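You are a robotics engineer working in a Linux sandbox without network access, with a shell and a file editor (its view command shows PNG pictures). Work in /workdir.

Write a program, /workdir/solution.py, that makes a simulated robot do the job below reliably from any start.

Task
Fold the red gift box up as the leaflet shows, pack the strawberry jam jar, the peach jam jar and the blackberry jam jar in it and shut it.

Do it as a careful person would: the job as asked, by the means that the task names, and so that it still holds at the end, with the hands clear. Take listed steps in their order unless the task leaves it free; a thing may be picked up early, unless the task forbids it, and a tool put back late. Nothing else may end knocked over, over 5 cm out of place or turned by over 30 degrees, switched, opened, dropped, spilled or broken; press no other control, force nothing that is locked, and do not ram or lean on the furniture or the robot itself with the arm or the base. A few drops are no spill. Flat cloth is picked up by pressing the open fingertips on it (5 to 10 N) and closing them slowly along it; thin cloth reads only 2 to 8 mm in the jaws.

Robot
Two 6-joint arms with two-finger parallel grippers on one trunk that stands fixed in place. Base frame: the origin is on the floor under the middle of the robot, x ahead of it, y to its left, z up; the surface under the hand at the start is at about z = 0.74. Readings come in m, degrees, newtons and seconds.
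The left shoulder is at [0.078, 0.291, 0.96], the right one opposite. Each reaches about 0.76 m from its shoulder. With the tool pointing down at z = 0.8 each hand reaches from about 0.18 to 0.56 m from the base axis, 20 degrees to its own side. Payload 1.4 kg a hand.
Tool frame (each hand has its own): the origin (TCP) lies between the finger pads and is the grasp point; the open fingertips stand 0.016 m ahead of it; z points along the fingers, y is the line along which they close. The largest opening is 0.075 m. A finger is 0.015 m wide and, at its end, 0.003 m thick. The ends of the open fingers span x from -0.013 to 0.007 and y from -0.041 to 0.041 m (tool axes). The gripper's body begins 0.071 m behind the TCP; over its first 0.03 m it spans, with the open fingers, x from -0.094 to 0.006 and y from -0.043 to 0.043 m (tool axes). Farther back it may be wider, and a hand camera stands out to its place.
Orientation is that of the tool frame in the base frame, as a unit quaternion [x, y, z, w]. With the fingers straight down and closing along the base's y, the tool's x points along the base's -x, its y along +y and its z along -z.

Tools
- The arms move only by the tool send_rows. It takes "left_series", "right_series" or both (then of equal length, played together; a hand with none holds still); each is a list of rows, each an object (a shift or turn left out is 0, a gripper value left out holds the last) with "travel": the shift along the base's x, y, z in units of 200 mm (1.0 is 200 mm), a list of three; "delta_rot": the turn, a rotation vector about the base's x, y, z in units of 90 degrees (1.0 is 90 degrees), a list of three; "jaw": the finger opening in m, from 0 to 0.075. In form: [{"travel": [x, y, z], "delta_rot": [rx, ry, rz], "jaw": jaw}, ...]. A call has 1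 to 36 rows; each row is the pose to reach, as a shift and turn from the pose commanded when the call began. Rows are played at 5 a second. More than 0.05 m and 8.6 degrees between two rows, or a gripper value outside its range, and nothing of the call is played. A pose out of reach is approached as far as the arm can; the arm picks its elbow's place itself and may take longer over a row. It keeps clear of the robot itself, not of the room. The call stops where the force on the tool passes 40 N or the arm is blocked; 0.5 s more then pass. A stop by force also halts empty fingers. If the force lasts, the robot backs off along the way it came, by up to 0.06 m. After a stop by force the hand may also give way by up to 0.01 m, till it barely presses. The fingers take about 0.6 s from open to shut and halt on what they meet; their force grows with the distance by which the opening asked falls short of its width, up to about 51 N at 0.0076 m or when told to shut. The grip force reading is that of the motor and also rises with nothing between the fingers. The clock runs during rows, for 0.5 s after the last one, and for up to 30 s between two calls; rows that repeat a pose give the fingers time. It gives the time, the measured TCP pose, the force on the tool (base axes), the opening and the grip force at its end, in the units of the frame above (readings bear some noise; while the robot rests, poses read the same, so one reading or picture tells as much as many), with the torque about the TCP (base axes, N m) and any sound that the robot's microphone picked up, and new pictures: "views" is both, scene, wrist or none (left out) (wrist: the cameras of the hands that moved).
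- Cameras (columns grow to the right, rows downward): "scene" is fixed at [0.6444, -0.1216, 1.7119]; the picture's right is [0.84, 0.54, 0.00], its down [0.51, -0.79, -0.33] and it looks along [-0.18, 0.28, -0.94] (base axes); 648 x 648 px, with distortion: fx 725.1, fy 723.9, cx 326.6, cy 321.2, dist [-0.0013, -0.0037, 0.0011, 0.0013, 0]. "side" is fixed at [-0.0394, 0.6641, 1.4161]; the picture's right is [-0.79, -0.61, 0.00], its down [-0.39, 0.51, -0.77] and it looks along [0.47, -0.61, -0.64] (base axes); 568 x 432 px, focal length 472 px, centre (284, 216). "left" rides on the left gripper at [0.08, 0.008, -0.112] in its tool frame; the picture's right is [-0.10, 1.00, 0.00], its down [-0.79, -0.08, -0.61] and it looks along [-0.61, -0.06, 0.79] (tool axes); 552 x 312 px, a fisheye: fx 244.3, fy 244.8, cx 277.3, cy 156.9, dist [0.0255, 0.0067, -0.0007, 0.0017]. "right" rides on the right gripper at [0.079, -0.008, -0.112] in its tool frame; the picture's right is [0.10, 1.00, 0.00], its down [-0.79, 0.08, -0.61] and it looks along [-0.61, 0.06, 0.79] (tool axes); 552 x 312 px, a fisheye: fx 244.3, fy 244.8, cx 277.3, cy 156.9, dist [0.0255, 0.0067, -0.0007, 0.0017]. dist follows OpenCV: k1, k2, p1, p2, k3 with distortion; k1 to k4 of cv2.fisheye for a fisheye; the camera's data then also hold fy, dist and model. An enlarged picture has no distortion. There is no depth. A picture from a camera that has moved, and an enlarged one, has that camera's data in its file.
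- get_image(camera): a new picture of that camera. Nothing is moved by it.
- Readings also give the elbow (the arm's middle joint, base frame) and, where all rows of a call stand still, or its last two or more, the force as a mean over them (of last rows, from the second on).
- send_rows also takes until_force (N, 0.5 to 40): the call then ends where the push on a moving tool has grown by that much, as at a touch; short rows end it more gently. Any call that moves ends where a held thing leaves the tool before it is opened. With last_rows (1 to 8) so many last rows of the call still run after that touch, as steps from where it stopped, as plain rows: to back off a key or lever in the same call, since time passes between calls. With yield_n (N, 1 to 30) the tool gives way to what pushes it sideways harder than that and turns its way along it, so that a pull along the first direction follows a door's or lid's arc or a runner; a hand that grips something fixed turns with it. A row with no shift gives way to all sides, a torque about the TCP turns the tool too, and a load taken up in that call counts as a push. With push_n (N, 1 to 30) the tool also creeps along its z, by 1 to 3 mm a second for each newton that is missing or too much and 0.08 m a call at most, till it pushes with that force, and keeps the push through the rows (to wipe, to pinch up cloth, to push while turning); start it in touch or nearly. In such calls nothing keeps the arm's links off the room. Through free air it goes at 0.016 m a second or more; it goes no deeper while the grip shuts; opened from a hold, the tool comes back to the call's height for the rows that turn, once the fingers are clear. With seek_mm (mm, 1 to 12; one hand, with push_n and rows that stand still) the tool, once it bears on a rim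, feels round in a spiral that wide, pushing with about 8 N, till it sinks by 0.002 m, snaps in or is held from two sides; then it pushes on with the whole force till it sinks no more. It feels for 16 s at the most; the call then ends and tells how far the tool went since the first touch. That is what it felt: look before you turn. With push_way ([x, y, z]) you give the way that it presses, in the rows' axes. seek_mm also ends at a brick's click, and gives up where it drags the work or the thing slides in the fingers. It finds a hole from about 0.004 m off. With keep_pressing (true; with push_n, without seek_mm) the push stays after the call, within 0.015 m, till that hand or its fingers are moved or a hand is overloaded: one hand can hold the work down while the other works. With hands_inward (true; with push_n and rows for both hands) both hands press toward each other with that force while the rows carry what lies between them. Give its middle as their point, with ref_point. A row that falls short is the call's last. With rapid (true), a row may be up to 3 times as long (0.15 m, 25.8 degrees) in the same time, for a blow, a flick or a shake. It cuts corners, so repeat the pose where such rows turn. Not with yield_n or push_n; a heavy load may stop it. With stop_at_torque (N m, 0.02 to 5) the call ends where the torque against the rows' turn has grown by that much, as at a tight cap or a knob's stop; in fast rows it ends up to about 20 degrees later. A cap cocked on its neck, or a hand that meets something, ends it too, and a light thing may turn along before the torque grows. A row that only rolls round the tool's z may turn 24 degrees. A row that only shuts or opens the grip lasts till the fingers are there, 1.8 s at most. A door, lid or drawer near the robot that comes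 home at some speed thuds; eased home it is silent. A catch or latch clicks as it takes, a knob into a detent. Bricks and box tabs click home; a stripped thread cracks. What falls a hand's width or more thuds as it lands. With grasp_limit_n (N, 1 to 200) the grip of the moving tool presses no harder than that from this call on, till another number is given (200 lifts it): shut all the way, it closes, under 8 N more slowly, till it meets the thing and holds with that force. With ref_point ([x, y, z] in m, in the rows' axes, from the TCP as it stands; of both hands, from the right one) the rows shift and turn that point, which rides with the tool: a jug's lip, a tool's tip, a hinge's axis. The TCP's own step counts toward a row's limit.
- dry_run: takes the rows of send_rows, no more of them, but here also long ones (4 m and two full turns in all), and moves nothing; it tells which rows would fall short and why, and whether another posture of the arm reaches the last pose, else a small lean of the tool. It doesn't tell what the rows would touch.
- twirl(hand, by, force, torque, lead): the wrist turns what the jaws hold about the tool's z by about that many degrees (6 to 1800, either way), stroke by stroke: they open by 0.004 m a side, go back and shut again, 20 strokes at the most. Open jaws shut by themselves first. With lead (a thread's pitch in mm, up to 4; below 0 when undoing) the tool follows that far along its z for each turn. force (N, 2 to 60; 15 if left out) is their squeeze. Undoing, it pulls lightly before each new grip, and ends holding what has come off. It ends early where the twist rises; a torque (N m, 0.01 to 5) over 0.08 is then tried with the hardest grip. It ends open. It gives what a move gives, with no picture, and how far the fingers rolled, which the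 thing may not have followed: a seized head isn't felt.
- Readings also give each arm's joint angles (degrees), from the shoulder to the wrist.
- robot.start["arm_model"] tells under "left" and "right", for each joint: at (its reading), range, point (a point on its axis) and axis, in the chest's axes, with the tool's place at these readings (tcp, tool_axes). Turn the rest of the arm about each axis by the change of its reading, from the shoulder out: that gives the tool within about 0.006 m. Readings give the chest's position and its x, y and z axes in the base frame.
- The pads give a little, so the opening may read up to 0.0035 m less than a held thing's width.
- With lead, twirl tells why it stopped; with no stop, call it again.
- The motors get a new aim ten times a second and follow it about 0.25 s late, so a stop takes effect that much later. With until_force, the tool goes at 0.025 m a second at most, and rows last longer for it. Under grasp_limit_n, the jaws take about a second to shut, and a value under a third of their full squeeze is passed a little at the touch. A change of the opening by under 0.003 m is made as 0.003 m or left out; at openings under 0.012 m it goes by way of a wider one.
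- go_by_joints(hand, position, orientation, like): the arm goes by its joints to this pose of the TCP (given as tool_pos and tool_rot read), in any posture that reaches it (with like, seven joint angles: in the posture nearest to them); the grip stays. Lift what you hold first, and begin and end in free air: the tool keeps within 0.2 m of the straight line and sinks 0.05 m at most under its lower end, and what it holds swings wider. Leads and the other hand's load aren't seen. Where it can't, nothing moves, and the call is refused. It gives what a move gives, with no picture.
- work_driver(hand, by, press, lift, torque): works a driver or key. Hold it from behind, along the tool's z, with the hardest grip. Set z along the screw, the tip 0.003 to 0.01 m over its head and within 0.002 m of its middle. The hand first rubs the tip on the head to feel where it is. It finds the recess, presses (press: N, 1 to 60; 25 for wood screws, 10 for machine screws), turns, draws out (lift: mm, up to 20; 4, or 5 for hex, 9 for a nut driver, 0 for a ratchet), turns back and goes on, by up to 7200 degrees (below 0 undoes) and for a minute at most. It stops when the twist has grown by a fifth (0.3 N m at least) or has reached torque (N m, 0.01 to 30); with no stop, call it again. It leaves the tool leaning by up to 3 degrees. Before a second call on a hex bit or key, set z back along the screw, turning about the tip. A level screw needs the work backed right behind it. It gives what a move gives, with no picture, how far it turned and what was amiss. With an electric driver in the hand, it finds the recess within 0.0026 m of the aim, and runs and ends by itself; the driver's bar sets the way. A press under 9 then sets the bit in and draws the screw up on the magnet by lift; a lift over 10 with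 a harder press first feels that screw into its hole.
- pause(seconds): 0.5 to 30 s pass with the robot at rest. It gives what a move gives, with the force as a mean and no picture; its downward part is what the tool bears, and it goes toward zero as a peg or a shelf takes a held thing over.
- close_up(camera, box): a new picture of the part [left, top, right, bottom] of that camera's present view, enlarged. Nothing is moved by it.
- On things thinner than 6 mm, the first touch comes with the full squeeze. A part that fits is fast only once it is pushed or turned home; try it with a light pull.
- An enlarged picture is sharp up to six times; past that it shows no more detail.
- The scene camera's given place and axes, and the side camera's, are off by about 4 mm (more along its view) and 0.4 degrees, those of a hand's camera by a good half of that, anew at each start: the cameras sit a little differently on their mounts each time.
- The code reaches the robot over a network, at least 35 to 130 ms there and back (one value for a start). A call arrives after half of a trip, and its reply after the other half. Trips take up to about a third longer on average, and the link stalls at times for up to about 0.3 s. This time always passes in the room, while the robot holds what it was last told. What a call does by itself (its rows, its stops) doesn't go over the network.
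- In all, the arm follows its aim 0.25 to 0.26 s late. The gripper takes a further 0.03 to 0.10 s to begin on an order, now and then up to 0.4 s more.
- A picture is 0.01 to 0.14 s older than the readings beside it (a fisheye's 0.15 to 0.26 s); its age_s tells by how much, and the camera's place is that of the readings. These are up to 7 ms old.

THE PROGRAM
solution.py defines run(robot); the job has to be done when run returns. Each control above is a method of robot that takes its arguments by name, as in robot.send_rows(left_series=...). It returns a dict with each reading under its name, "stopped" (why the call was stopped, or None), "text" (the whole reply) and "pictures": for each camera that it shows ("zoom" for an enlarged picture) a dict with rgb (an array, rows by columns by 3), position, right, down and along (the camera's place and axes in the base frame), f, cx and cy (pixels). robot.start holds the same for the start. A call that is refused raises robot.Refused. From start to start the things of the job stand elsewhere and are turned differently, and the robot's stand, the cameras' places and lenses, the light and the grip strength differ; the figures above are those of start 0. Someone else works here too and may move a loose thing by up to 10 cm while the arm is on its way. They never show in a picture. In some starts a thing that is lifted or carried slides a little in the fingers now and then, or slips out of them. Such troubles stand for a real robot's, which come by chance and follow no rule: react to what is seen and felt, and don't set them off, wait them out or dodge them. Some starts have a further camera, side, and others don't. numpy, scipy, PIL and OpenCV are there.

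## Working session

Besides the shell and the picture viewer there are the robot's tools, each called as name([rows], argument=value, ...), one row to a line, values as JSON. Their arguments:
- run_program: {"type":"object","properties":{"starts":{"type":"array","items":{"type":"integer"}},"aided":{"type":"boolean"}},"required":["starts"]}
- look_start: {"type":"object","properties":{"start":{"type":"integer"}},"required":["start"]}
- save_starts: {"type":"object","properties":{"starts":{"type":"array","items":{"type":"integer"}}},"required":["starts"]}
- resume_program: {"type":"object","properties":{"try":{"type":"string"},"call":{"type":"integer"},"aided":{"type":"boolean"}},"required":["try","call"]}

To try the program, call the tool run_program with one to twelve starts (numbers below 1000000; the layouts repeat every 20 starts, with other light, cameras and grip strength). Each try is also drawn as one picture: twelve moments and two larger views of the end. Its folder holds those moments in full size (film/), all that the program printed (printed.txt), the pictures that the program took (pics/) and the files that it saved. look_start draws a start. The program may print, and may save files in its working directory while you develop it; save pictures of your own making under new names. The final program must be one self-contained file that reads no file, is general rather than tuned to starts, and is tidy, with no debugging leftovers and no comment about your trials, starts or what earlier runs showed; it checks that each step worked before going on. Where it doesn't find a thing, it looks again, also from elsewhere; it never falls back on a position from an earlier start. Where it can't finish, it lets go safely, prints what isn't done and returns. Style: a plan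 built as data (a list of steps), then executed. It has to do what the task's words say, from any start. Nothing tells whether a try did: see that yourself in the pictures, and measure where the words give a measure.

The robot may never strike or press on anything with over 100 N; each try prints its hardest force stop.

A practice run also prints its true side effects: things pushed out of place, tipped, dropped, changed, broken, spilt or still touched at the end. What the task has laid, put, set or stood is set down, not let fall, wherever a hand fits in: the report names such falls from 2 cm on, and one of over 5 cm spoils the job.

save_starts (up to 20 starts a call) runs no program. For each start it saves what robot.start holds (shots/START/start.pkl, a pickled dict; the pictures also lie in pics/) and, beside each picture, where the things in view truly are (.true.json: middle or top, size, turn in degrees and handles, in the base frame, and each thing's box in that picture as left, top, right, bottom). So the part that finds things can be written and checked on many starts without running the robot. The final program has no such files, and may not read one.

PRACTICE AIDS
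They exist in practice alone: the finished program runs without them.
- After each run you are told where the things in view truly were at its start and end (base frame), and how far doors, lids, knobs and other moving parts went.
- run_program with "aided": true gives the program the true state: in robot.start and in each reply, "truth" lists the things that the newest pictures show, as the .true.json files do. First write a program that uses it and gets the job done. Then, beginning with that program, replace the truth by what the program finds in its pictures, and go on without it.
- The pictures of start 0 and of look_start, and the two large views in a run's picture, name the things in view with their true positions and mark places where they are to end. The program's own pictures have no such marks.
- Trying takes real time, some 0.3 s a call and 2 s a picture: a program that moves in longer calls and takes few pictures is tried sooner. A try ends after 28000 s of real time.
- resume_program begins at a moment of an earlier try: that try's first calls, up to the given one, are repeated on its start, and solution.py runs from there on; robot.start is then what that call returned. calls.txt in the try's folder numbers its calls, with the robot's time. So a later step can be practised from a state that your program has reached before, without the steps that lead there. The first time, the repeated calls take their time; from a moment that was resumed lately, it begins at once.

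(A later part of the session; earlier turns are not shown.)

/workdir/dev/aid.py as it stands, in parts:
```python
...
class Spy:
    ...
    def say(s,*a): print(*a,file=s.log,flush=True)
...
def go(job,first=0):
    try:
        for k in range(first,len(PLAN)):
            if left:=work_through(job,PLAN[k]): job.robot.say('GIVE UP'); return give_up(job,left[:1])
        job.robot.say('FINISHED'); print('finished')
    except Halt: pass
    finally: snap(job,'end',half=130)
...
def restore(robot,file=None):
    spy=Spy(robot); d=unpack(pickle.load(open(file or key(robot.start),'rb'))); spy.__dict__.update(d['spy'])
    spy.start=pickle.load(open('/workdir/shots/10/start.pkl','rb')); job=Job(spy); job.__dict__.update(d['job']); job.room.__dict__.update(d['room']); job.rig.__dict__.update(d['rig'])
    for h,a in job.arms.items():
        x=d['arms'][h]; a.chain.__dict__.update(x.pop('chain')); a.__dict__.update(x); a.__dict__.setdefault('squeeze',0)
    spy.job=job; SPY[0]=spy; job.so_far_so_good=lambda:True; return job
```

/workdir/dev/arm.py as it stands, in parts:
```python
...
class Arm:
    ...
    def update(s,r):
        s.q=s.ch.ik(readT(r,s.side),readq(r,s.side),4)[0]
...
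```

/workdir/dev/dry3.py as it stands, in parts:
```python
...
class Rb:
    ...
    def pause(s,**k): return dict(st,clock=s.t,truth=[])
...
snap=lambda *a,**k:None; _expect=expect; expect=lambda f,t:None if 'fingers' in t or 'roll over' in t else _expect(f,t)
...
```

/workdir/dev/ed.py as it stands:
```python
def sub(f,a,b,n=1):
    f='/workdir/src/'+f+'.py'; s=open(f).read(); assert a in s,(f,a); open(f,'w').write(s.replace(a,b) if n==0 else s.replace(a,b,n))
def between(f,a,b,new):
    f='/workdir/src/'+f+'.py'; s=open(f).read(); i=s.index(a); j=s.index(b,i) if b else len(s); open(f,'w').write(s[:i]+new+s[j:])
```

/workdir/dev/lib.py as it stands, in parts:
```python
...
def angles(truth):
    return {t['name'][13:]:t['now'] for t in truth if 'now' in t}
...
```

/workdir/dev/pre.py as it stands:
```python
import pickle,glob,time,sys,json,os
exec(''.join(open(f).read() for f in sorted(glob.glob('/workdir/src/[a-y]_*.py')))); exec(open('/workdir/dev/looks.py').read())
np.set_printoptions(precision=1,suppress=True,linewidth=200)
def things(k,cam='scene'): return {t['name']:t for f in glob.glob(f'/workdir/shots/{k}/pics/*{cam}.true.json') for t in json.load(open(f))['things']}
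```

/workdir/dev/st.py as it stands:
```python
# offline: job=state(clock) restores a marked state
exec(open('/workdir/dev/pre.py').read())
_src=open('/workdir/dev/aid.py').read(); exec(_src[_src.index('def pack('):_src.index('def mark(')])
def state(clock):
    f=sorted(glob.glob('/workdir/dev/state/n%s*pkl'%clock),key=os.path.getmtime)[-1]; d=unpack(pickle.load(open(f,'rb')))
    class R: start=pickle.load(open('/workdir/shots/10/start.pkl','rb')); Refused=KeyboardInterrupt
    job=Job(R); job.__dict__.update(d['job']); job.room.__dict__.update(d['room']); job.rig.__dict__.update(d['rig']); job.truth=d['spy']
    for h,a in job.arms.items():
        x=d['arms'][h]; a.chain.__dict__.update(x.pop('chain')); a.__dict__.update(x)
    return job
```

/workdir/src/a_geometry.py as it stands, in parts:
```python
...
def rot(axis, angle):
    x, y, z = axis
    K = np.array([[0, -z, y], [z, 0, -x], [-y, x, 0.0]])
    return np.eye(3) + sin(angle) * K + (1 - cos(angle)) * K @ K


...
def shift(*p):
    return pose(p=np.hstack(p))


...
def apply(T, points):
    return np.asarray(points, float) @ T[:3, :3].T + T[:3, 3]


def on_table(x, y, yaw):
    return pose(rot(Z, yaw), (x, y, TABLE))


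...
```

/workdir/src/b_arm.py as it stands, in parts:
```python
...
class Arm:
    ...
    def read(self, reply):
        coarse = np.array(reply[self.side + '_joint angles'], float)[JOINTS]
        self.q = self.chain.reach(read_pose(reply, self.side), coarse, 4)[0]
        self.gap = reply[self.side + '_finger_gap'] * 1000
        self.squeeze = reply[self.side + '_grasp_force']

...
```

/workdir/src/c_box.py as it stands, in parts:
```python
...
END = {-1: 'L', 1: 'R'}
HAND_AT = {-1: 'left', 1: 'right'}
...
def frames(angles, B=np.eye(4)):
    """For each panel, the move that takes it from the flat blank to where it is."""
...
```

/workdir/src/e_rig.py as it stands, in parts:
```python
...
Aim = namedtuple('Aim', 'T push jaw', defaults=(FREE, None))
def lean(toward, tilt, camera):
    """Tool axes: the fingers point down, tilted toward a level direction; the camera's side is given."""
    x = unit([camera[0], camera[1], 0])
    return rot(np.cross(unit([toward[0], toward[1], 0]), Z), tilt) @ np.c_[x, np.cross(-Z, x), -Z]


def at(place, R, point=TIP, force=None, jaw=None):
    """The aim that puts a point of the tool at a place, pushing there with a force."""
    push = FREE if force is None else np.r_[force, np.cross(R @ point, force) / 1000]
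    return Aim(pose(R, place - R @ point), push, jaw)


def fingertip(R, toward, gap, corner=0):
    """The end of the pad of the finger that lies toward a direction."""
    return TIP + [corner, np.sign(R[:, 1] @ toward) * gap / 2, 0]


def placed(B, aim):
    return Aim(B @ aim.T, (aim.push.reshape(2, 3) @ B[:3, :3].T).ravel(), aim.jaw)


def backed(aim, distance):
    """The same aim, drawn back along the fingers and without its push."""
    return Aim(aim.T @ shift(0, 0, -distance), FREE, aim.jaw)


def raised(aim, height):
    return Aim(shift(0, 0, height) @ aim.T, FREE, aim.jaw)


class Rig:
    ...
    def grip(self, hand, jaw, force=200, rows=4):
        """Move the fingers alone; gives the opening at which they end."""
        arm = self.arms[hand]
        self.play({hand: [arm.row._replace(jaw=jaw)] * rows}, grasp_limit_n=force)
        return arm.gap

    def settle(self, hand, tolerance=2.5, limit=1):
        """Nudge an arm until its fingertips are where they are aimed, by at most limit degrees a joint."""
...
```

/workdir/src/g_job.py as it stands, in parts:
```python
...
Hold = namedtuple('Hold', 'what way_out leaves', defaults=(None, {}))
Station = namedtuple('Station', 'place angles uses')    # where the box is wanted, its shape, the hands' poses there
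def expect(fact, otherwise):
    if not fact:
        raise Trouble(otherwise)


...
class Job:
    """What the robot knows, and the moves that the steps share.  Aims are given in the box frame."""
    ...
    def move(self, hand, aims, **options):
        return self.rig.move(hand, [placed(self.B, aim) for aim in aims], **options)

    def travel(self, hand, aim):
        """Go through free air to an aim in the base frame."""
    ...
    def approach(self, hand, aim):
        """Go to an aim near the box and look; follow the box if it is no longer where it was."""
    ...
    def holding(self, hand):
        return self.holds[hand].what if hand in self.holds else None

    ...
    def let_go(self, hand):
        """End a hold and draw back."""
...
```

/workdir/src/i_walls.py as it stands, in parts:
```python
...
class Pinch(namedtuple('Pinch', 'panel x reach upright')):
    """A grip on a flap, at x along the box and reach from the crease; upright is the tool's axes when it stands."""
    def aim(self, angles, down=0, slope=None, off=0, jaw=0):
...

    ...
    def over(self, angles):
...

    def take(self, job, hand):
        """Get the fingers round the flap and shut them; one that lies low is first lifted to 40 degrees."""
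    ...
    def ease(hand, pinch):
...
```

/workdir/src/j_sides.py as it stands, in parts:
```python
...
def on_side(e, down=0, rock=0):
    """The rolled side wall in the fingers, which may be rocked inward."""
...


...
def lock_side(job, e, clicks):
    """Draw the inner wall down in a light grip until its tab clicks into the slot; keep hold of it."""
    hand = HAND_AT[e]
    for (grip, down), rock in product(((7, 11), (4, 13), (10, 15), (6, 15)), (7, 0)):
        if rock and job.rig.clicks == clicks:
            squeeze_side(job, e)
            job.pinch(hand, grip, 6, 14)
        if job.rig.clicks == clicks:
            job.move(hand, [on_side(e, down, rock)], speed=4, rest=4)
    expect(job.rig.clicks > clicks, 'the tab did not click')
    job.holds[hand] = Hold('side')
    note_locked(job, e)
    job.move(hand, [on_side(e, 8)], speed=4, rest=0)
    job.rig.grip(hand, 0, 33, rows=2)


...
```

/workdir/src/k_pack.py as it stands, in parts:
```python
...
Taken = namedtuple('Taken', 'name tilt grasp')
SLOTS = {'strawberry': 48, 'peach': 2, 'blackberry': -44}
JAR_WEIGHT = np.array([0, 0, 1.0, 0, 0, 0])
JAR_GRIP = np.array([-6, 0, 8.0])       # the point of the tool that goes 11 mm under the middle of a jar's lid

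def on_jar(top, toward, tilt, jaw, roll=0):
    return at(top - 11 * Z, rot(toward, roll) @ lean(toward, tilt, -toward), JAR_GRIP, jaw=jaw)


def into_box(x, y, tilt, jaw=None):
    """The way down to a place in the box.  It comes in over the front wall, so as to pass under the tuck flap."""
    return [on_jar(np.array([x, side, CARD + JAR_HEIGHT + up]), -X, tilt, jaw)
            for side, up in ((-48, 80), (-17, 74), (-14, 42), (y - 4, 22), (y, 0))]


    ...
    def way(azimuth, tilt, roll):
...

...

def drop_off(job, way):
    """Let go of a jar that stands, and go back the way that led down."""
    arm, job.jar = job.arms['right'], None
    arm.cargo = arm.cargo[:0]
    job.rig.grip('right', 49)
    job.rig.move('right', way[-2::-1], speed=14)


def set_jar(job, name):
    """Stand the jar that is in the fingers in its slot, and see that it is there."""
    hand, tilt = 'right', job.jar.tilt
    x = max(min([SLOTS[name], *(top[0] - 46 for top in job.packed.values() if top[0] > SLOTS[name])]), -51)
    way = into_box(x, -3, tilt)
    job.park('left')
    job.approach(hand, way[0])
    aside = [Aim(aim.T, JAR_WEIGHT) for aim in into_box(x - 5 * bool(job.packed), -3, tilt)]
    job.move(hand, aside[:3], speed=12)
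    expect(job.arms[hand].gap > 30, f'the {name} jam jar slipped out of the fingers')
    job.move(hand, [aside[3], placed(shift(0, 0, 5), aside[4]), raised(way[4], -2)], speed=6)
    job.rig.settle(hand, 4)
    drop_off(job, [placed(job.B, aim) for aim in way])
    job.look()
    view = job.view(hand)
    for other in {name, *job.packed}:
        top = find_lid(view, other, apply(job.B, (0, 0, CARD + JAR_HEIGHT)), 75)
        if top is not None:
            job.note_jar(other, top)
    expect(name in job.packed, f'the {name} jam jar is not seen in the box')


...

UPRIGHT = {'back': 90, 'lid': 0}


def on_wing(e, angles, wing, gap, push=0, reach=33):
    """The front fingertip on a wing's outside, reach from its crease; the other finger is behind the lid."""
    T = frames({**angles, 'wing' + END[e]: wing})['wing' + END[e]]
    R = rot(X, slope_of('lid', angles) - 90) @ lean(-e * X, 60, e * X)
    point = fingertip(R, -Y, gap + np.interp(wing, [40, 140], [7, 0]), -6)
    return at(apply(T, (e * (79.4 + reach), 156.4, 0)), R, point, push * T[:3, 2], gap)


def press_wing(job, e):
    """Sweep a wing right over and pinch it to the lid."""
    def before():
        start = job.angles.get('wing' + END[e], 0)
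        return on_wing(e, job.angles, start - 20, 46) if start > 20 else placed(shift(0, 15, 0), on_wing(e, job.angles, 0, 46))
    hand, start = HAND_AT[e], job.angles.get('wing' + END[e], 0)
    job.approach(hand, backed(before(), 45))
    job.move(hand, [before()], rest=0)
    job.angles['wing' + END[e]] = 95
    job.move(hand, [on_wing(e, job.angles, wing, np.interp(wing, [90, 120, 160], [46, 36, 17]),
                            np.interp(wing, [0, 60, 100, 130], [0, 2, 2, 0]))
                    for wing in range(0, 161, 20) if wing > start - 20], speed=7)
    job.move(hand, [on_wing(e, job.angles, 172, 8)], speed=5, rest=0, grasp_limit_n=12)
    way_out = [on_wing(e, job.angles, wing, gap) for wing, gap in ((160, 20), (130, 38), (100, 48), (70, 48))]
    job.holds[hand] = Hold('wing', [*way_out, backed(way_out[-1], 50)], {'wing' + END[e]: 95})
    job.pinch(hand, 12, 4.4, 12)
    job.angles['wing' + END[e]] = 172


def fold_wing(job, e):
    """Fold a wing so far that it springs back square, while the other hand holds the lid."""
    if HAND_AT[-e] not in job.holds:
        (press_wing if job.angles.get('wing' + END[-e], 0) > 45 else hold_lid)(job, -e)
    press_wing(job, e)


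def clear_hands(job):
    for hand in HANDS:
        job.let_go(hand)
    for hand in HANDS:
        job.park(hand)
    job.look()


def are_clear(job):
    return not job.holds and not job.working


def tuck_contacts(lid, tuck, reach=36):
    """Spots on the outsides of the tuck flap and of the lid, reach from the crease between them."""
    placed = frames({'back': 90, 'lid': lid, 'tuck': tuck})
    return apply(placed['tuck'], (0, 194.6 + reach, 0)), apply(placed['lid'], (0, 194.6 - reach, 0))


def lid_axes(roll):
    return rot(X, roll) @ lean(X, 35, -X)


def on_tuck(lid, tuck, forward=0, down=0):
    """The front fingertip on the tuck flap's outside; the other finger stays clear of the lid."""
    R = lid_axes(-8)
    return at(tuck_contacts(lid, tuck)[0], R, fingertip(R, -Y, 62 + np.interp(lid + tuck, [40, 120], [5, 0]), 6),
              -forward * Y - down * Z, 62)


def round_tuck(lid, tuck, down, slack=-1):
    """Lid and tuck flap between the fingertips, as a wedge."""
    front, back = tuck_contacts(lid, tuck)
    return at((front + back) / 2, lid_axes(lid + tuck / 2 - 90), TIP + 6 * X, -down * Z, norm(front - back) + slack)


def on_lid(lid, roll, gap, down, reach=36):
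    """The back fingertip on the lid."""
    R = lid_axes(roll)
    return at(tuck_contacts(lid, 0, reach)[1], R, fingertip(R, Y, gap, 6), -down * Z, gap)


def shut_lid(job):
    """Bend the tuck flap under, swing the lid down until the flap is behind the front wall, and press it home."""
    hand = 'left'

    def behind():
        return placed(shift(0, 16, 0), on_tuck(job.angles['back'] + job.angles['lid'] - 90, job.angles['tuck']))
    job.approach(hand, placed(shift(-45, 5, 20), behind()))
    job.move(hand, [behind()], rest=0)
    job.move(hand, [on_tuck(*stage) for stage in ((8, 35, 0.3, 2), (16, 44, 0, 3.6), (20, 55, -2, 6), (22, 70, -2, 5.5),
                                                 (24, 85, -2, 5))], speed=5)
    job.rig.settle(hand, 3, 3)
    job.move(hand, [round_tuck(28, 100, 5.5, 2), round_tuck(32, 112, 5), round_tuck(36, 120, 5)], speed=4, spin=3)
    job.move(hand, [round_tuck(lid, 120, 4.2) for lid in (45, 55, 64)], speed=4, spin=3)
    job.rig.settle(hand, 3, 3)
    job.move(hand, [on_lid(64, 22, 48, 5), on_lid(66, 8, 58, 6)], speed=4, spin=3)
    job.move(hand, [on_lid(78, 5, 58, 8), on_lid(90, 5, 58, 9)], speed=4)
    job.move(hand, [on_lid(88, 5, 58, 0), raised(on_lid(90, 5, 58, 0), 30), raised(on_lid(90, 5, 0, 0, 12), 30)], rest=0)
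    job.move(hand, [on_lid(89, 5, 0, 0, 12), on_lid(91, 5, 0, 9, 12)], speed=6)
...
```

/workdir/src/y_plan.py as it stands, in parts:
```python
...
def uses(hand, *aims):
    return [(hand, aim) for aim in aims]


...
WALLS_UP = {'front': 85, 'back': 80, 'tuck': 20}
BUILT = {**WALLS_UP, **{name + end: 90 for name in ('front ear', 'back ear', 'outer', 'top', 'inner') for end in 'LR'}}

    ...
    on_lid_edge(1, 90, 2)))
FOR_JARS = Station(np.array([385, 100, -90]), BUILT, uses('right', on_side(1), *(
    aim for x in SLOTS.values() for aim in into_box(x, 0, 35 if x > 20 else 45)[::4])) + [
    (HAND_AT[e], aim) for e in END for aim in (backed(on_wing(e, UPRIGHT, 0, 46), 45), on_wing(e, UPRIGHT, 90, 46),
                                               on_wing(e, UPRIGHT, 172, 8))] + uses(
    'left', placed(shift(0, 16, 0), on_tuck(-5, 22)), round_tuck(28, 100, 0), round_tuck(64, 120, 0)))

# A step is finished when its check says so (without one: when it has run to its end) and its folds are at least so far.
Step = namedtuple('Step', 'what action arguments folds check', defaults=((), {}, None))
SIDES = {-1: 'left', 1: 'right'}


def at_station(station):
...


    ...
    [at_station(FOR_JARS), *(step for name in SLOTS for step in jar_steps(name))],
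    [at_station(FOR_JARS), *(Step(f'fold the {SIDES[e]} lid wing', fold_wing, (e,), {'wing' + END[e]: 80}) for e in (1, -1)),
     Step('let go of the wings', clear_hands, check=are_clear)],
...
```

```bash
cd /workdir; cat > /tmp/t3.py <<'E'
exec(open('/workdir/dev/st.py').read())
job=state('850.4')
def sh(l,t): return {'back':90,'lid':l,'tuck':t}
for psi in (80,90,97):
  P=Pinch('tuck',74,24,lean(-X,psi,X)); print('psi',psi)
  for place in ((385,100,-90),(420,100,-90),(450,100,-90),(420,130,-90),(450,130,-90),(420,130,-100),(450,130,-100),(450,160,-100),(420,130,-80),(450,130,-80)):
    B=on_table(*place)
    e=lambda h,*a: round(job.ease(h,[placed(B,x) for x in a]))
    print(place,'over',e('right',P.over(sh(0,15))),[e('right',P.aim(sh(l,t))) for l,t in ((0,15),(4,60),(8,90),(10,100),(55,55))], 'back',e('right',backed(P.aim(sh(10,98)),45)),
      'V',[e('left',round_tuck(l,t,0)) for l,t in ((10,100),(30,124),(64,124))],'wings',[e(HAND_AT[k],backed(on_wing(k,UPRIGHT,0,46),45),on_wing(k,UPRIGHT,90,46),on_wing(k,UPRIGHT,172,8)) for k in END],
      'Lhold',e('left',Pinch('tuck',-72,30,lean(X,58,-X)).aim(sh(0,15))))
E
python3 /tmp/t3.py
```

```text
psi 80
(385, 100, -90) over 21 [27, 11, -14, -20, -36] back -27 V [7, 57, 19] wings [4, 30] Lhold 31
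(420, 100, -90) over 19 [25, 16, -8, -14, -29] back -20 V [-3, 55, 26] wings [6, 29] Lhold 31
(450, 100, -90) over 18 [24, 21, -3, -9, -24] back -15 V [-99, 51, 32] wings [3, 18] Lhold 31
(420, 130, -90) over 23 [28, 18, -5, -10, -24] back -17 V [-5, 50, 23] wings [0, 31] Lhold 22
(450, 130, -90) over 22 [27, 22, 0, -6, -19] back -11 V [-99, 48, 30] wings [-6, 31] Lhold 23
(420, 130, -100) over 35 [41, 12, -8, -14, -26] back -22 V [-99, 37, 25] wings [-99, 37] Lhold 5
(450, 130, -100) over 34 [39, 16, -4, -9, -21] back -17 V [-99, 36, 32] wings [-99, 37] Lhold 5
(450, 160, -100) over 37 [42, 19, 0, -5, -16] back -13 V [-99, 31, 31] wings [-99, 39] Lhold -2
(420, 130, -80) over 13 [18, 25, 0, -7, -21] back -12 V [8, 59, 23] wings [11, 21] Lhold 33
(450, 130, -80) over 12 [16, 23, 5, -2, -16] back -7 V [-1, 57, 29] wings [14, -99] Lhold 33
psi 90
(385, 100, -90) over 15 [16, 2, -7, -10, -26] back -14 V [7, 57, 19] wings [4, 30] Lhold 31
(420, 100, -90) over 13 [20, 7, -1, -3, -19] back -7 V [-3, 55, 26] wings [6, 29] Lhold 31
(450, 100, -90) over 12 [18, 12, 4, 2, -13] back -1 V [-99, 51, 32] wings [3, 18] Lhold 31
(420, 130, -90) over 17 [23, 10, 2, 0, -15] back -4 V [-5, 50, 23] wings [0, 31] Lhold 22
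(450, 130, -90) over 16 [22, 14, 7, 5, -10] back 1 V [-99, 48, 30] wings [-6, 31] Lhold 23
(420, 130, -100) over 18 [18, 5, -4, -6, -19] back -12 V [-99, 37, 25] wings [-99, 37] Lhold 5
(450, 130, -100) over 21 [22, 9, 1, -1, -14] back -7 V [-99, 36, 32] wings [-99, 37] Lhold 5
(450, 160, -100) over 23 [24, 12, 4, 2, -10] back -4 V [-99, 31, 31] wings [-99, 39] Lhold -2
(420, 130, -80) over 6 [12, 14, 8, 6, -10] back 3 V [8, 59, 23] wings [11, 21] Lhold 33
(450, 130, -80) over 5 [11, 12, 12, 11, -4] back 7 V [-1, 57, 29] wings [14, -99] Lhold 33
psi 97
(385, 100, -90) over -15 [-8, -8, -1, 2, -16] back 3 V [7, 57, 19] wings [4, 30] Lhold 31
(420, 100, -90) over -12 [-4, -4, 6, 5, -8] back 4 V [-3, 55, 26] wings [6, 29] Lhold 31
(450, 100, -90) over -9 [0, 0, 11, 4, -2] back 3 V [-99, 51, 32] wings [3, 18] Lhold 31
(420, 130, -90) over -5 [1, 1, 8, 6, -6] back 7 V [-5, 50, 23] wings [0, 31] Lhold 22
(450, 130, -90) over -1 [5, 5, 13, 6, -1] back 6 V [-99, 48, 30] wings [-6, 31] Lhold 23
(420, 130, -100) over -3 [1, -2, 1, 2, -13] back -2 V [-99, 37, 25] wings [-99, 37] Lhold 5
(450, 130, -100) over 0 [5, 3, 6, 7, -7] back 4 V [-99, 36, 32] wings [-99, 37] Lhold 5
(450, 160, -100) over 4 [8, 6, 9, 9, -3] back 5 V [-99, 31, 31] wings [-99, 39] Lhold -2
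(420, 130, -80) over -19 [-4, -4, 6, 0, -1] back -4 V [8, 59, 23] wings [11, 21] Lhold 33
(450, 130, -80) over -17 [-1, -3, 4, -2, -1] back -5 V [-1, 57, 29] wings [14, -99] Lhold 33
```

```bash
cd /workdir; cat dev/ed.py; cat dev/mk.sh dev/from.sh; cat dev/dry3.py; cat dev/x5.py
```

```text
def sub(f,a,b,n=1):
    f='/workdir/src/'+f+'.py'; s=open(f).read(); assert a in s,(f,a); open(f,'w').write(s.replace(a,b) if n==0 else s.replace(a,b,n))
def between(f,a,b,new):
    f='/workdir/src/'+f+'.py'; s=open(f).read(); i=s.index(a); j=s.index(b,i) if b else len(s); open(f,'w').write(s[:i]+new+s[j:])
cd /workdir; cat src/[a-y]_*.py dev/aid.py dev/$1.py > solution.py
# usage: from.sh ["STOP list"]  -> builds a solution that resumes where the mark was made
cd /workdir; cat > dev/x4.py <<F
STOP[:]=[$1]
def run(robot):
    job=restore(robot); go(job,job.robot.step)
F
sh dev/mk.sh x4
# offline dry run on an ideal robot.  usage: [S=start] dry3.py [state clock]
import sys,os,glob,time
os.chdir('/tmp'); exec(open('/workdir/solution.py').read())
N=os.environ.get('S','10'); L=pickle.load(open(f'/workdir/runs/066_start{N}/log.pkl','rb')); st=L['start']
import json; st['truth']=[t for f in glob.glob(f'/workdir/shots/{N}/pics/*.true.json') for t in json.load(open(f))['things'] if 'now' not in t]
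if len(sys.argv)>1:
    F=sorted(glob.glob('/workdir/dev/state/n%s*pkl'%sys.argv[1]),key=os.path.getmtime)[-1]; key=lambda r:F if r is st else '/tmp/dry.pkl'
else: key=lambda r:'/tmp/dry.pkl'
class Rb:
    start=st; Refused=KeyboardInterrupt; t=0.
    def send_rows(s,**k):
        s.t+=0.6+0.2*len(k.get('left_series') or k['right_series']); return dict(st,stopped=None,clock=s.t,truth=[],text='')
    def get_image(s,camera): return dict(pictures={**st['pictures'],**L['scene']['pictures']})
    def close_up(s,**k): return dict(pictures=L['zoom']['pictures'] if s.t<9 and not hasattr(s,'z') else dict(zoom=L['scene']['pictures']['scene']))
    def go_by_joints(s,**k): return dict(st,clock=s.t,truth=[])
    def pause(s,**k): return dict(st,clock=s.t,truth=[])
Arm.read=lambda s,r:None if hasattr(s,'q') else s.__dict__.update(q=np.array(r[s.side+'_joint angles'],float)[JOINTS],gap=75,squeeze=np.nan)
snap=lambda *a,**k:None; _expect=expect; expect=lambda f,t:None if 'fingers' in t or 'roll over' in t else _expect(f,t)
W={}; PLAN[0][1:]=[]; real_look=Job.look; Job.look=lambda job:real_look(job) if job.B is None else None
real_jar=Job.look_for_jar
def jar(job,name): rb.z=1; return real_jar(job,name)
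Job.look_for_jar=jar; lid0=find_lid; find_lid=lambda v,n,a,r:a if r==120 else apply(rb.job.B,[SLOTS[n],0,38]) if r==75 else lid0(v,n,a,r)
def play(self,plans,*a,**k):
    job=self.robot.job
    name='/'.join(f.function for f in [f for f in inspect.stack(0)[1:] if f.function not in ('move','play','<module>','run','main','swing','grip','perform','action')][:2][::-1]); name=str(self.robot.step)+name
    for h,rows in plans.items():
        sp=Space(job,h); arm=job.arms[h]; w=W.setdefault((name,h[0]),{})
        for row in rows[::2]:
            H,Lk=arm.body(row.q,max(row.jaw,40*('jar' in name))); d=dict(joint=arm.chain.margin(row.q),trunk=job.from_trunk(h,row.q,row.jaw),room=min(job.room.clearance(H).min(),job.room.clearance(Lk).min()-42),arms=min(t.query(P)[0].min()-a-b for t,a in zip([o[0] for o in sp.obstacles],(0,42)) for P,b in ((H,0),(Lk,42)))-20)
            for x,v in d.items(): w[x]=min(w.get(x,999),round(v))
    r=_play(self,plans,*a,**k)
    for h in plans: a=job.arms[h]; a.q=a.row.q; a.gap=max(a.row.jaw,40 if self.robot.step==6 and h=='right' else 2.5) if a.row.jaw or 'lift_flap' not in name else 58
    self.clicks+=1; self.robot.last=st; return r
Rig.play=play; rb=Rb(); t0=time.process_time()
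try: run(rb)
finally:
    for k,w in W.items():
        bad={x:v for x,v in w.items() if v<2}
        if bad: print(*k,bad,end='; ')
    print(); T=open('log.txt').read().split('\n'); print(*[b.split()[1]+b[b.index('['):].strip().replace(' ','') for a,b in zip([l for l in T if l[:2]=='##'],[l for l in T if l[:2]=='##'][1:]) if 'move the box' in a and '[' in b])
    print('sim %.0f s, cpu %.0f s'%(rb.t,time.process_time()-t0))
def show(job,tag,e=-1):
    spy=job.robot; a=spy.ang; E=END[e]; o,t,i=(a.get(k+E,0) for k in ('outer','top','inner')); arm=job.arms[HAND_AT[e]]
    fr=lambda k:'%s=%.1f%s'%(k,a.get(k,0),'' if spy.fresh.get(k,0)>=spy.n else '?')
    tilt=np.degrees(np.arcsin(np.clip((inv(spy.B)@arm.now)[2,1],-1,1)))
    spy.say('  >>',tag,fr('outer'+E),fr('top'+E),'sum %.1f off %.2f'%(t+i,6.5*sin(t)+57*sin(180-t-i)),fr('front'),fr('back'),fr('lid'),'g%.2f S%.1f tilt %.1f clicks %d'%(arm.gap,arm.squeeze,tilt,job.rig.clicks))
def both(job):
    job.rig.play({h:[a.row] for h,a in job.arms.items()},views='both')
def roll_only(job,e):
    hand, outer = HAND_AT[e], 'outer' + END[e]
    job.approach(hand, raised(backed(before_roll(e, job.angles[outer]), 45), 35))
    start = before_roll(e, job.angles[outer]); both(job); show(job,'start',e)
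    job.move(hand, [backed(start, 40), start], speed=12, rest=0)
    job.move(hand, [rising(e, angle) for angle in (22, 30, 40, 55, 70, 80, 88) if angle > job.angles[outer] - 8], speed=8); show(job,'risen',e)
    job.holds[hand] = Hold('side', leaves=side_folds(e, 52, 53, 60))
    for tilt, gap, lap, inward, down in ((60, 46, 15, 2.5, 2), (25, 46, 18, 1.5, 2), (10, 43, 20, 1, 1.5),
                                         (0, 30, 28, 0, 1), (0, 20, 33, 0, 0)):
        job.move(hand, [prop(e, 89, tilt, gap, lap, 28, inward, down)], speed=4, rest=1)
    both(job); show(job,'gap20',e)
```

```bash
cd /workdir; cat > /tmp/e.py <<'E'
exec(open('/workdir/dev/ed.py').read())
sub('k_pack',"that goes 11 mm under the middle","that goes 5 mm under the middle")
sub('k_pack',"top - 11 * Z","top - 5 * Z")
sub('k_pack',"job.rig.move('right', way[-2::-1], speed=14)","job.rig.move('right', [raised(Aim(arm.now), 16), *way[-3::-1]], speed=14)")
sub('k_pack',"SLOTS = {'strawberry': 48, 'peach': 2, 'blackberry': -44}","SLOTS = {'strawberry': 46, 'peach': 0, 'blackberry': -46}")
sub('k_pack',"way = into_box(x, -3, tilt)","way = into_box(x, 0, tilt)")
sub('k_pack',"into_box(x - 5 * bool(job.packed), -3, tilt)","into_box(x - 5 * bool(job.packed), 0, tilt)")
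sub('k_pack',"""    job.rig.settle(hand, 4)
    drop_off""","""    drop_off""")
sub('k_pack',"for side, up in ((-48, 80), (-17, 74), (-14, 42), (y - 4, 22), (y, 0))","for side, up in ((-48, 80), (-17, 70), (-14, 38), (y - 5, 18), (y, 0))")
between('k_pack',"UPRIGHT = {","def on_wing","""EDGES = {-1: Pinch('tuck', -72, 30, lean(X, 58, -X)), 1: Pinch('tuck', 74, 24, lean(-X, 90, X))}


def lid_shape(lid, tuck):
    return {'back': 90, 'lid': lid, 'tuck': tuck}


def hold_tuck(job, e):
    \"\"\"Pinch the tuck flap from one side, and hold the lid steady and the box down by it.\"\"\"
    hand = HAND_AT[e]
    if job.holding(hand) != 'tuck':
        EDGES[e].take(job, hand)
        job.move(hand, [EDGES[e].aim(job.angles, 6)], grasp_limit_n=200)


""")
between('k_pack',"def press_wing","def clear_hands",'''def fold_wing(job, e):
    """Sweep a wing right over, so that it springs back square, while the other hand holds the lid."""
    def before():
        start = job.angles.get(name, 0)
        return on_wing(e, job.angles, start - 20, 46) if start > 20 else placed(shift(0, 15, 0), on_wing(e, job.angles, 0, 46))
    hand, name = HAND_AT[e], 'wing' + END[e]
    hold_tuck(job, -e)
    job.approach(hand, backed(before(), 45))
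    job.move(hand, [before()], rest=0)
    start, job.angles[name] = job.angles.get(name, 0), 93
    job.move(hand, [on_wing(e, job.angles, wing, np.interp(wing, [90, 120, 160], [46, 36, 17]),
                            np.interp(wing, [0, 60, 100, 130], [0, 2, 2, 0]))
                    for wing in range(0, 161, 20) if wing > start - 20], speed=7)
    way_out = [on_wing(e, job.angles, wing, gap) for wing, gap in ((160, 20), (130, 38), (100, 48), (70, 48))]
    job.holds[hand] = Hold('wing', [*way_out, backed(way_out[-1], 50)])
    job.move(hand, [on_wing(e, job.angles, 172, 7)._replace(jaw=0)], speed=9, rest=3, grasp_limit_n=12)
    job.let_go(hand)


''')
between('k_pack',"def tuck_contacts",None,'''def lid_axes(roll):
    return rot(X, roll) @ lean(X, 35, -X)


def wedged(lid, tuck, roll, down=0, back=0, slack=0, reach=38):
    """The front fingertip on the tuck flap's outside, reach from its crease, and the back one on the lid's."""
    F, R = frames(lid_shape(lid, tuck)), lid_axes(roll)
    spot, normal = apply(F['tuck'], (0, 194.6 + reach, 0)), F['lid'][:3, 2]
    gap = (apply(F['lid'], (0, 194.6, 0)) - spot) @ normal / (rot(X, roll) @ Y @ normal) + slack
    return at(spot, R, fingertip(R, -Y, gap, 6), back * Y - down * Z, gap)


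def on_lid(lid, roll, gap, down=0, reach=36):
    """The back fingertip on the lid, reach from its end."""
    R = lid_axes(roll)
    spot = apply(frames(lid_shape(lid, 0))['lid'], (0, 194.6 - reach, 0))
    return at(spot, R, fingertip(R, Y, gap, 6), -down * Z, gap)


def bend_tuck(job):
    """Turn the tuck flap square by its edge; keep hold of it."""
    hand, edge, end = 'right', EDGES[1], np.array([10, 98])
    hold_tuck(job, 1)
    start = np.array([job.angles['lid'], job.angles['tuck']])
    job.angles.update(lid_shape(*end))
    free = edge.aim(job.angles, off=-5, jaw=14)
    job.holds[hand] = Hold('tuck', [free, backed(free, 45)], {'tuck': 50})
    job.move(hand, [edge.aim(lid_shape(*shape), 5) for shape in np.linspace(start, end, 12)], spin=4)
    expect(job.arms[hand].gap > 1.2, 'the tuck flap slipped out of the fingers')


def shut_lid(job):
    """Take lid and tuck flap as a wedge, swing them down until the flap is behind the front wall, and press home."""
    def over(**how):
        return wedged(job.angles['lid'], job.angles['tuck'], -12, **how)
    hand = 'left'
    bend_tuck(job)
    job.approach(hand, raised(backed(over(slack=22), 20), 25))
    job.holds[hand] = Hold('nothing')
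    job.move(hand, [raised(over(slack=22), 8)], speed=10)
    job.rig.settle(hand)
    job.move(hand, [over(slack=22, down=2), over(down=5)], speed=5)
    job.let_go('right')
    job.move(hand, [wedged(16, 110, -10, 6.5), wedged(24, 120, -4, 6.5), wedged(32, 125, 3, 6, 0.5)], speed=4, spin=3)
    job.move(hand, [wedged(44, 125, 15, 5, 1), wedged(56, 125, 27, 4.5, 1.5)], speed=4, spin=3)
    job.move(hand, [wedged(63, 119, 26, 4.5, 1.5, reach=36)], speed=4, spin=3)
    job.move(hand, [on_lid(70, 12, 50, 5), on_lid(78, 0, 56, 7)], speed=4, spin=3)
    job.move(hand, [on_lid(89, -8, 56, 10)], speed=4, spin=3)
    job.move(hand, [on_lid(89, -18, 56, 8), on_lid(89, -18, 28, 8)], speed=5)
    job.move(hand, [on_lid(90, 0, 28, 8), on_lid(90, 3, 28, 14)], speed=4, rest=4)
    job.angles.update(lid_shape(90, 90))
    job.holds[hand] = Hold('nothing', [on_lid(90, 0, 28), raised(on_lid(90, 0, 28), 70)])
    job.let_go(hand)


''')
between('y_plan',"FOR_JARS =","# A step is",'''FOR_JARS = Station(np.array([385, 100, -90]), BUILT, uses('right', on_side(1), *(
    aim for x in SLOTS.values() for aim in into_box(x, 0, 20 if x > 20 else 30)[::4])))
FOR_LID = Station(np.array([420, 130, -80]), BUILT, [
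    (HAND_AT[e], aim) for e in END for aim in (
        backed(on_wing(e, BUILT, 0, 46), 45), on_wing(e, BUILT, 90, 46), on_wing(e, BUILT, 172, 8),
        EDGES[e].over(BUILT), EDGES[e].aim(BUILT))] + uses(
    'right', EDGES[1].aim(lid_shape(10, 98)), backed(EDGES[1].aim(lid_shape(10, 98)), 45)) + uses(
    'left', raised(wedged(10, 98, -12), 40), wedged(60, 125, 30), on_lid(89, -18, 56)))

''')
sub('y_plan',"BUILT = {**WALLS_UP, **{","BUILT = {**lid_shape(0, 15), 'front': 90, **{")
between('y_plan',"    [at_station(FOR_JARS), *(Step(f'fold","]\nTRIES",'''    [at_station(FOR_LID), *(Step(f'fold the {SIDES[e]} lid wing', fold_wing, (e,), {'wing' + END[e]: 84}) for e in (1, -1))],
    [Step('shut the lid', shut_lid), Step('take the hands away', clear_hands, check=are_clear)],
''')
sub('j_sides',"""    job.move(hand, [on_side(e, 8)], speed=4, rest=0)
    job.rig.grip(hand, 0, 33, rows=2)
""","""    job.rig.grip(hand, 0, 38, rows=3)
    job.move(hand, [on_side(e, 8)], speed=4, rest=0)
""")
E
python3 /tmp/e.py; tail -5 src/k_pack.py; sh dev/from.sh; python3 dev/dry3.py 778.2; cut -c1-150 /tmp/log.txt
```

```text
    job.angles.update(lid_shape(90, 90))
    job.holds[hand] = Hold('nothing', [on_lid(90, 0, 28), raised(on_lid(90, 0, 28), 70)])
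    job.let_go(hand)


finished

7[430.145.-80.]
sim 146 s, cpu 4 s
## 7 move the box to where the hands can work on it [414. 117. -85.]
MARK  450 28.8
## 7 fold the right lid wing [430. 145. -80.]
MARK  463 59.60000000000001
## 7 fold the left lid wing [430. 145. -80.]
MARK  479 90.2
## 8 shut the lid [430. 145. -80.]
MARK  493 128.2
## 8 take the hands away [430. 145. -80.]
MARK  497 146.0
FINISHED
```

```bash
cd /workdir; cat > dev/x6.py <<'E'
_move=Job.move
def move(job,hand,aims,**k):
    r=_move(job,hand,aims,**k); who=inspect.stack(0)[1].function
    if who=='shut_lid': snap(job,'lid','right',0)
    if who=='set_jar': snap(job,'jar','left',110)
    return r
Job.move=move
_park=Job.park
def park(job,hand):
    if inspect.stack(0)[1].function=='set_jar': return job.travel(hand,placed(job.B,at(np.array([-200,0,125.]),lean(X,35,-X))))
    _park(job,hand)
Job.park=park
def run(robot):
    job=restore(robot); go(job,job.robot.step); snap(job,'fin',half=130); job.robot.pause(seconds=20); snap(job,'fin',half=130); job.robot.say(job.robot.ang)
E
sh dev/mk.sh x6; python3 dev/dry3.py 698.6
```

```text
finished
6work_through/take_jar r {'room': 0}; 
7[430.145.-80.]
sim 206 s, cpu 6 s
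```

resume_program(try="086_start13", call=385, aided=true)

```text
start 13: the program ran to its end; ended at 827 s after 99 calls; force stops 0; side effects: none; picture: runs/087_start13/film.png
truly, at the start (base frame, m): red gift box middle [0.398, 0.353, 0.741], turned -70.0 degrees; strawberry jam jar middle [0.361, -0.075, 0.761], turned -91.0 degrees; red gift box inside top [0.402, 0.354, 0.743], turned -70.0 degrees; peach jam jar middle [0.436, -0.077, 0.761], turned -91.0 degrees; blackberry jam jar middle [0.511, -0.078, 0.761], turned -91.0 degrees; red gift box front wall middle [0.327, 0.328, 0.741], turned to 0.0 degrees (shut 90.0, open 0.0); red gift box right front ear middle [0.364, 0.227, 0.741], turned to -0.0 degrees (shut 90.0, open 0.0); red gift box left front ear middle [0.292, 0.43, 0.741], turned to -0.0 degrees (shut 90.0, open 0.0); red gift box right outer wall middle [0.438, 0.24, 0.741], turned to -0.0 degrees (shut 90.0, open 0.0); red gift box right wall top middle [0.449, 0.21, 0.741], turned to -0.0 degrees (shut 90.0, open 0.0); red gift box left outer wall middle [0.358, 0.466, 0.741], turned to -0.0 degrees (shut 90.0, open 0.0); red gift box back wall middle [0.469, 0.379, 0.741], turned to -0.0 degrees (shut 90.0, open 0.0); red gift box right inner wall middle [0.459, 0.18, 0.741], turned to -0.0 degrees (shut 90.0, open 0.0); washing basket middle [0.65, -0.36, 0.79], turned -90.0 degrees; red gift box right back ear middle [0.504, 0.277, 0.741], turned to 0.0 degrees (shut 90.0, open 0.0); green t-shirt middle [0.653, -0.351, 0.776], its own corners (two of the hem, then the upper outer ends) [[0.574, -0.355, 0.745], [0.646, -0.347, 0.745], [0.702, -0.45, 0.745], [0.598, -0.274, 0.745]], the middle of its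 top edge [0.737, -0.374, 0.749], 20% lying open
truly, at the end (base frame, m): red gift box middle [0.436, 0.13, 0.741], turned -87.0 degrees; strawberry jam jar middle [0.44, 0.088, 0.76], turned -51.0 degrees; red gift box inside top [0.44, 0.13, 0.743], turned -87.0 degrees; peach jam jar middle [0.431, 0.137, 0.76], turned -43.0 degrees; blackberry jam jar middle [0.427, 0.189, 0.76], turned -39.0 degrees; red gift box left lid wing middle [0.477, 0.233, 0.844], turned to -1.3 degrees (shut 90.0, open 0.0); red gift box left wall top middle [0.43, 0.218, 0.8], turned to 82.7 degrees (shut 90.0, open 0.0); red gift box left front ear middle [0.404, 0.216, 0.769], turned to 89.4 degrees (shut 90.0, open 0.0); red gift box left outer wall middle [0.43, 0.221, 0.771], turned to 89.5 degrees (shut 90.0, open 0.0); red gift box left inner wall middle [0.431, 0.214, 0.772], turned to 96.6 degrees (shut 90.0, open 0.0)
truly, parts that move: red gift box front wall turns from 90 (shut) to 0 (open) degrees: 0 at the start, 0 to 90 on the way, 89.4 at the end; red gift box right front ear turns from 90 (shut) to 0 (open) degrees: -0 at the start, -0 to 95.9 on the way, 89.4 at the end; red gift box left front ear turns from 90 (shut) to 0 (open) degrees: -0 at the start, -0 to 104.7 on the way, 89.4 at the end; red gift box right outer wall turns from 90 (shut) to 0 (open) degrees: -0 at the start, -0 to 90.6 on the way, 89.5 at the end; red gift box right wall top turns from 90 (shut) to 0 (open) degrees: -0 at the start, -0 to 98.8 on the way, 86.9 at the end; red gift box left outer wall turns from 90 (shut) to 0 (open) degrees: -0 at the start, -0 to 90.5 on the way, 89.5 at the end; red gift box back wall turns from 90 (shut) to 0 (open) degrees: -0 at the start, -0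 to 89.2 on the way, 89.1 at the end; red gift box right inner wall turns from 90 (shut) to 0 (open) degrees: -0 at the start, -0 to 111.8 on the way, 92.4 at the end
Could not take the blackberry jam jar: out of the right arm's reach.
Could not take the blackberry jam jar: out of the right arm's reach.
Could not take the blackberry jam jar: out of the right arm's reach.
Could not take the blackberry jam jar: out of the right arm's reach.
Not done: take the blackberry jam jar.
```

```bash
cd /workdir; cut -c1-200 runs/087_start13/log.txt | head -70; ls runs/087_start13/*.png
```

```text
## 6 stand the strawberry jam jar in the box [413. 121. -84.]
386 706s park/travel l(-202,3,126) e(-0,1,1) g34.0 box 0,-3,-0,0,0 straw(196,-70,96)t0
387 709s approach/travel r(51,-47,101) e(1,-3,-3) g40.5 S26 box 0,-3,-0,0,0 straw(48,-47,122)t3
   LOOK 389 [-0.3  3.   0.1] 0.85 calls 2
390 712s action/set_jar r(48,-10,62) e(-1,1,0) g40.5 S26 tuck=20 box 0,-3,-0,0,0 straw(45,-11,82)t2
393 715s action/set_jar r(46,6,26) e(-3,3,5) g40.5 S25 box 0,-2,-0,3,3 straw(43,5,46)t2
396 716s set_jar/drop_off r(45,-3,26) e(-4,4,4) g48.6 box 0,8,-1,1,0 straw(42,-3,38)t0
397 720s set_jar/drop_off r(49,-53,102) e(-0,2,-1) g48.6 box 0,8,-1,0,0
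   LID strawberry 75 fisheye [ 2.4 -1.3  0.5]
MARK  401 721.3
## 6 take the peach jam jar [424. 122. -84.]
402 725s take_jar/travel r(204,-1,78) e(1,0,-0) g57.5 box 0,-2,-1,0,0
   LID peach 120 fisheye [ 2.1 -0.2  0.5]
404 727s action/take_jar r(205,-0,25) e(-0,1,1) g57.5 box 0,-2,-1,0,0
405 730s take_jar/pinch r(205,0,25) e(-0,1,0) g40.8 S27 box 0,-2,-1,0,0
406 731s action/take_jar r(205,1,80) e(-0,3,1) g40.8 S26 box 0,-2,-1,0,0 peach(205,-1,94)t0
MARK  407 732.2
## 6 stand the peach jam jar in the box [424. 122. -84.]
408 733s park/travel l(-200,-0,126) e(2,1,1) g34.0 box 0,-2,-1,0,0 peach(207,-3,94)t0
409 736s approach/travel r(1,-47,98) e(1,-2,-6) g40.8 S26 box 0,-2,-1,0,0 peach(1,-47,112)t1
412 739s action/set_jar r(-6,-11,61) e(-1,1,0) g40.8 S27 box -1,-2,-1,0,0 straw(42,-2,38)t0 peach(-6,-12,76)t0
415 742s action/set_jar r(-6,3,28) e(-6,2,8) g40.8 S27 lid=1 peach(-7,3,42)t1
418 744s set_jar/drop_off r(-7,-2,28) e(-5,3,7) g48.6 box 1,6,0,0,0 straw(42,3,38)t0 peach(-8,-3,38)t0
419 747s set_jar/drop_off r(-2,-53,102) e(-1,1,-1) g48.6 box 0,6,0,0,0
   LID strawberry 75 fisheye [0.4 2.6 0.5]
   LID peach 75 fisheye [0.6 2.  0.5]
MARK  423 748.5
## 6 take the blackberry jam jar [432. 122. -84.]
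424 753s take_jar/travel r(213,65,78) e(-1,1,-2) g57.8 box -0,-3,-1,0,0
   LID blackberry 120 fisheye [ 1.6 -0.8  0.5]
426 755s action/take_jar r(214,64,24) e(0,1,0) g57.8 box -0,-3,-1,0,0
427 758s take_jar/pinch r(214,64,23) e(0,1,-1) g40.8 S27 box -0,-3,-1,0,0 black(215,62,40)t0
428 759s action/take_jar r(213,66,81) e(0,4,2) g40.8 S26 box -0,-3,-1,0,0 black(214,64,96)t0
MARK  429 760.1
## 6 stand the blackberry jam jar in the box [432. 122. -84.]
430 761s park/travel l(-200,2,126) e(1,1,1) g34.0 box -0,-3,-1,0,0 black(215,62,96)t0
431 767s approach/travel r(-48,-49,95) e(2,-4,-9) g40.8 S26 box -0,-3,-1,0,0 black(-49,-50,110)t2
434 770s action/set_jar r(-58,-10,61) e(-1,2,0) g40.8 S26 tuck=19 box -0,-3,-0,0,0 black(-57,-11,76)t0
437 772s action/set_jar r(-61,3,34) e(-9,3,13) g40.8 S26 peach(-7,-2,38)t1 black(-61,2,48)t2
440 774s set_jar/drop_off r(-59,-5,33) e(-9,3,12) g48.6 box -1,5,-3,0,0 straw(42,2,38)t0 peach(-7,-5,38)t0 black(-59,-5,38)t0
441 778s set_jar/drop_off r(-47,-55,103) e(-0,1,-0) g48.6 tuck=21 box -1,5,-3,0,0
   LID strawberry 75 fisheye None
   LID blackberry 75 fisheye [0.7 3.6 0.5]
   LID peach 75 fisheye [0.9 3.6 0.5]
UNFINISHED {'front': 89, 'tuck': 20, 'back': 89, 'lid': 2, 'innerR': 96, 'innerL': 96, 'back earR': 90, 'front earR': 90, 'outerR': 91, 'topR': 84, 'back earL': 90, 'front earL': 90, 'outerL': 89, 'to
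MARK  445 779.0
## 6 take the blackberry jam jar [438. 125. -86.]
446 782s take_jar/travel r(-60,-46,102) e(1,-0,-1) g55.6 box 1,-2,-1,0,0
   LID blackberry 120 fisheye [-0.3  1.6  0.5]
TROUBLE out of the right arm's reach take_jar/move/solve
UNFINISHED {'front': 89, 'tuck': 22, 'back': 90, 'lid': 1, 'innerR': 96, 'innerL': 96, 'back earR': 90, 'front earR': 90, 'outerR': 91, 'topR': 84, 'back earL': 90, 'front earL': 90, 'outerL': 90, 'to
MARK  452 783.1
## 6 take the blackberry jam jar [438. 125. -86.]
453 784s take_jar/travel r(-61,-45,103) e(-1,2,0) g55.6 box 1,-2,-1,0,0
   LID blackberry 120 fisheye [0.3 2.1 0.5]
TROUBLE out of the right arm's reach take_jar/move/solve
UNFINISHED {'front': 89, 'tuck': 22, 'back': 90, 'lid': 1, 'innerR': 96, 'innerL': 96, 'back earR': 90, 'front earR': 90, 'outerR': 91, 'topR': 84, 'back earL': 90, 'front earL': 90, 'outerL': 90, 'to
MARK  459 786.0
## 6 take the blackberry jam jar [438. 125. -86.]
460 787s take_jar/travel r(-58,-48,97) e(2,-1,-7) g55.6 box 0,-2,-1,0,0
   LID blackberry 120 fisheye [0.3 2.6 0.5]
TROUBLE out of the right arm's reach take_jar/move/solve
UNFINISHED {'front': 89, 'tuck': 22, 'back': 90, 'lid': 1, 'innerR': 96, 'innerL': 96, 'back earR': 90, 'front earR': 90, 'outerR': 91, 'topR': 84, 'back earL': 90, 'front earL': 90, 'outerL': 90, 'to
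MARK  466 788.8
## 6 take the blackberry jam jar [438. 125. -86.]
467 790s take_jar/travel r(-58,-48,97) e(2,-2,-7) g55.6 box 1,-2,-1,0,0
   LID blackberry 120 fisheye [-0.2  3.2  0.5]
TROUBLE out of the right arm's reach take_jar/move/solve
UNFINISHED {'front': 89, 'tuck': 22, 'back': 90, 'lid': 1, 'innerR': 96, 'innerL': 96, 'back earR': 90, 'front earR': 90, 'outerR': 91, 'topR': 84, 'back earL': 90, 'front earL': 90, 'outerL': 90, 'to
MARK  473 791.6
runs/087_start13/film.png
runs/087_start13/p392_jar_left.png
runs/087_start13/p395_jar_left.png
runs/087_start13/p414_jar_left.png
runs/087_start13/p417_jar_left.png
runs/087_start13/p436_jar_left.png
runs/087_start13/p439_jar_left.png
runs/087_start13/p449_trouble_scene.png
runs/087_start13/p456_trouble_scene.png
runs/087_start13/p463_trouble_scene.png
runs/087_start13/p470_trouble_scene.png
runs/087_start13/p479_end_scene.png
runs/087_start13/p481_fin_scene.png
runs/087_start13/p484_fin_scene.png
```

```bash
cd /workdir/runs/087_start13; python3 -c "
import cv2,numpy as np
ims=[cv2.resize(cv2.imread(f),(620,620)) for f in ('p395_jar_left.png','p439_jar_left.png')]
print(cv2.imread('p395_jar_left.png').shape)
cv2.imwrite('/tmp/a.png',np.hstack(ims))"
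```

```text
(552, 552, 3)
```

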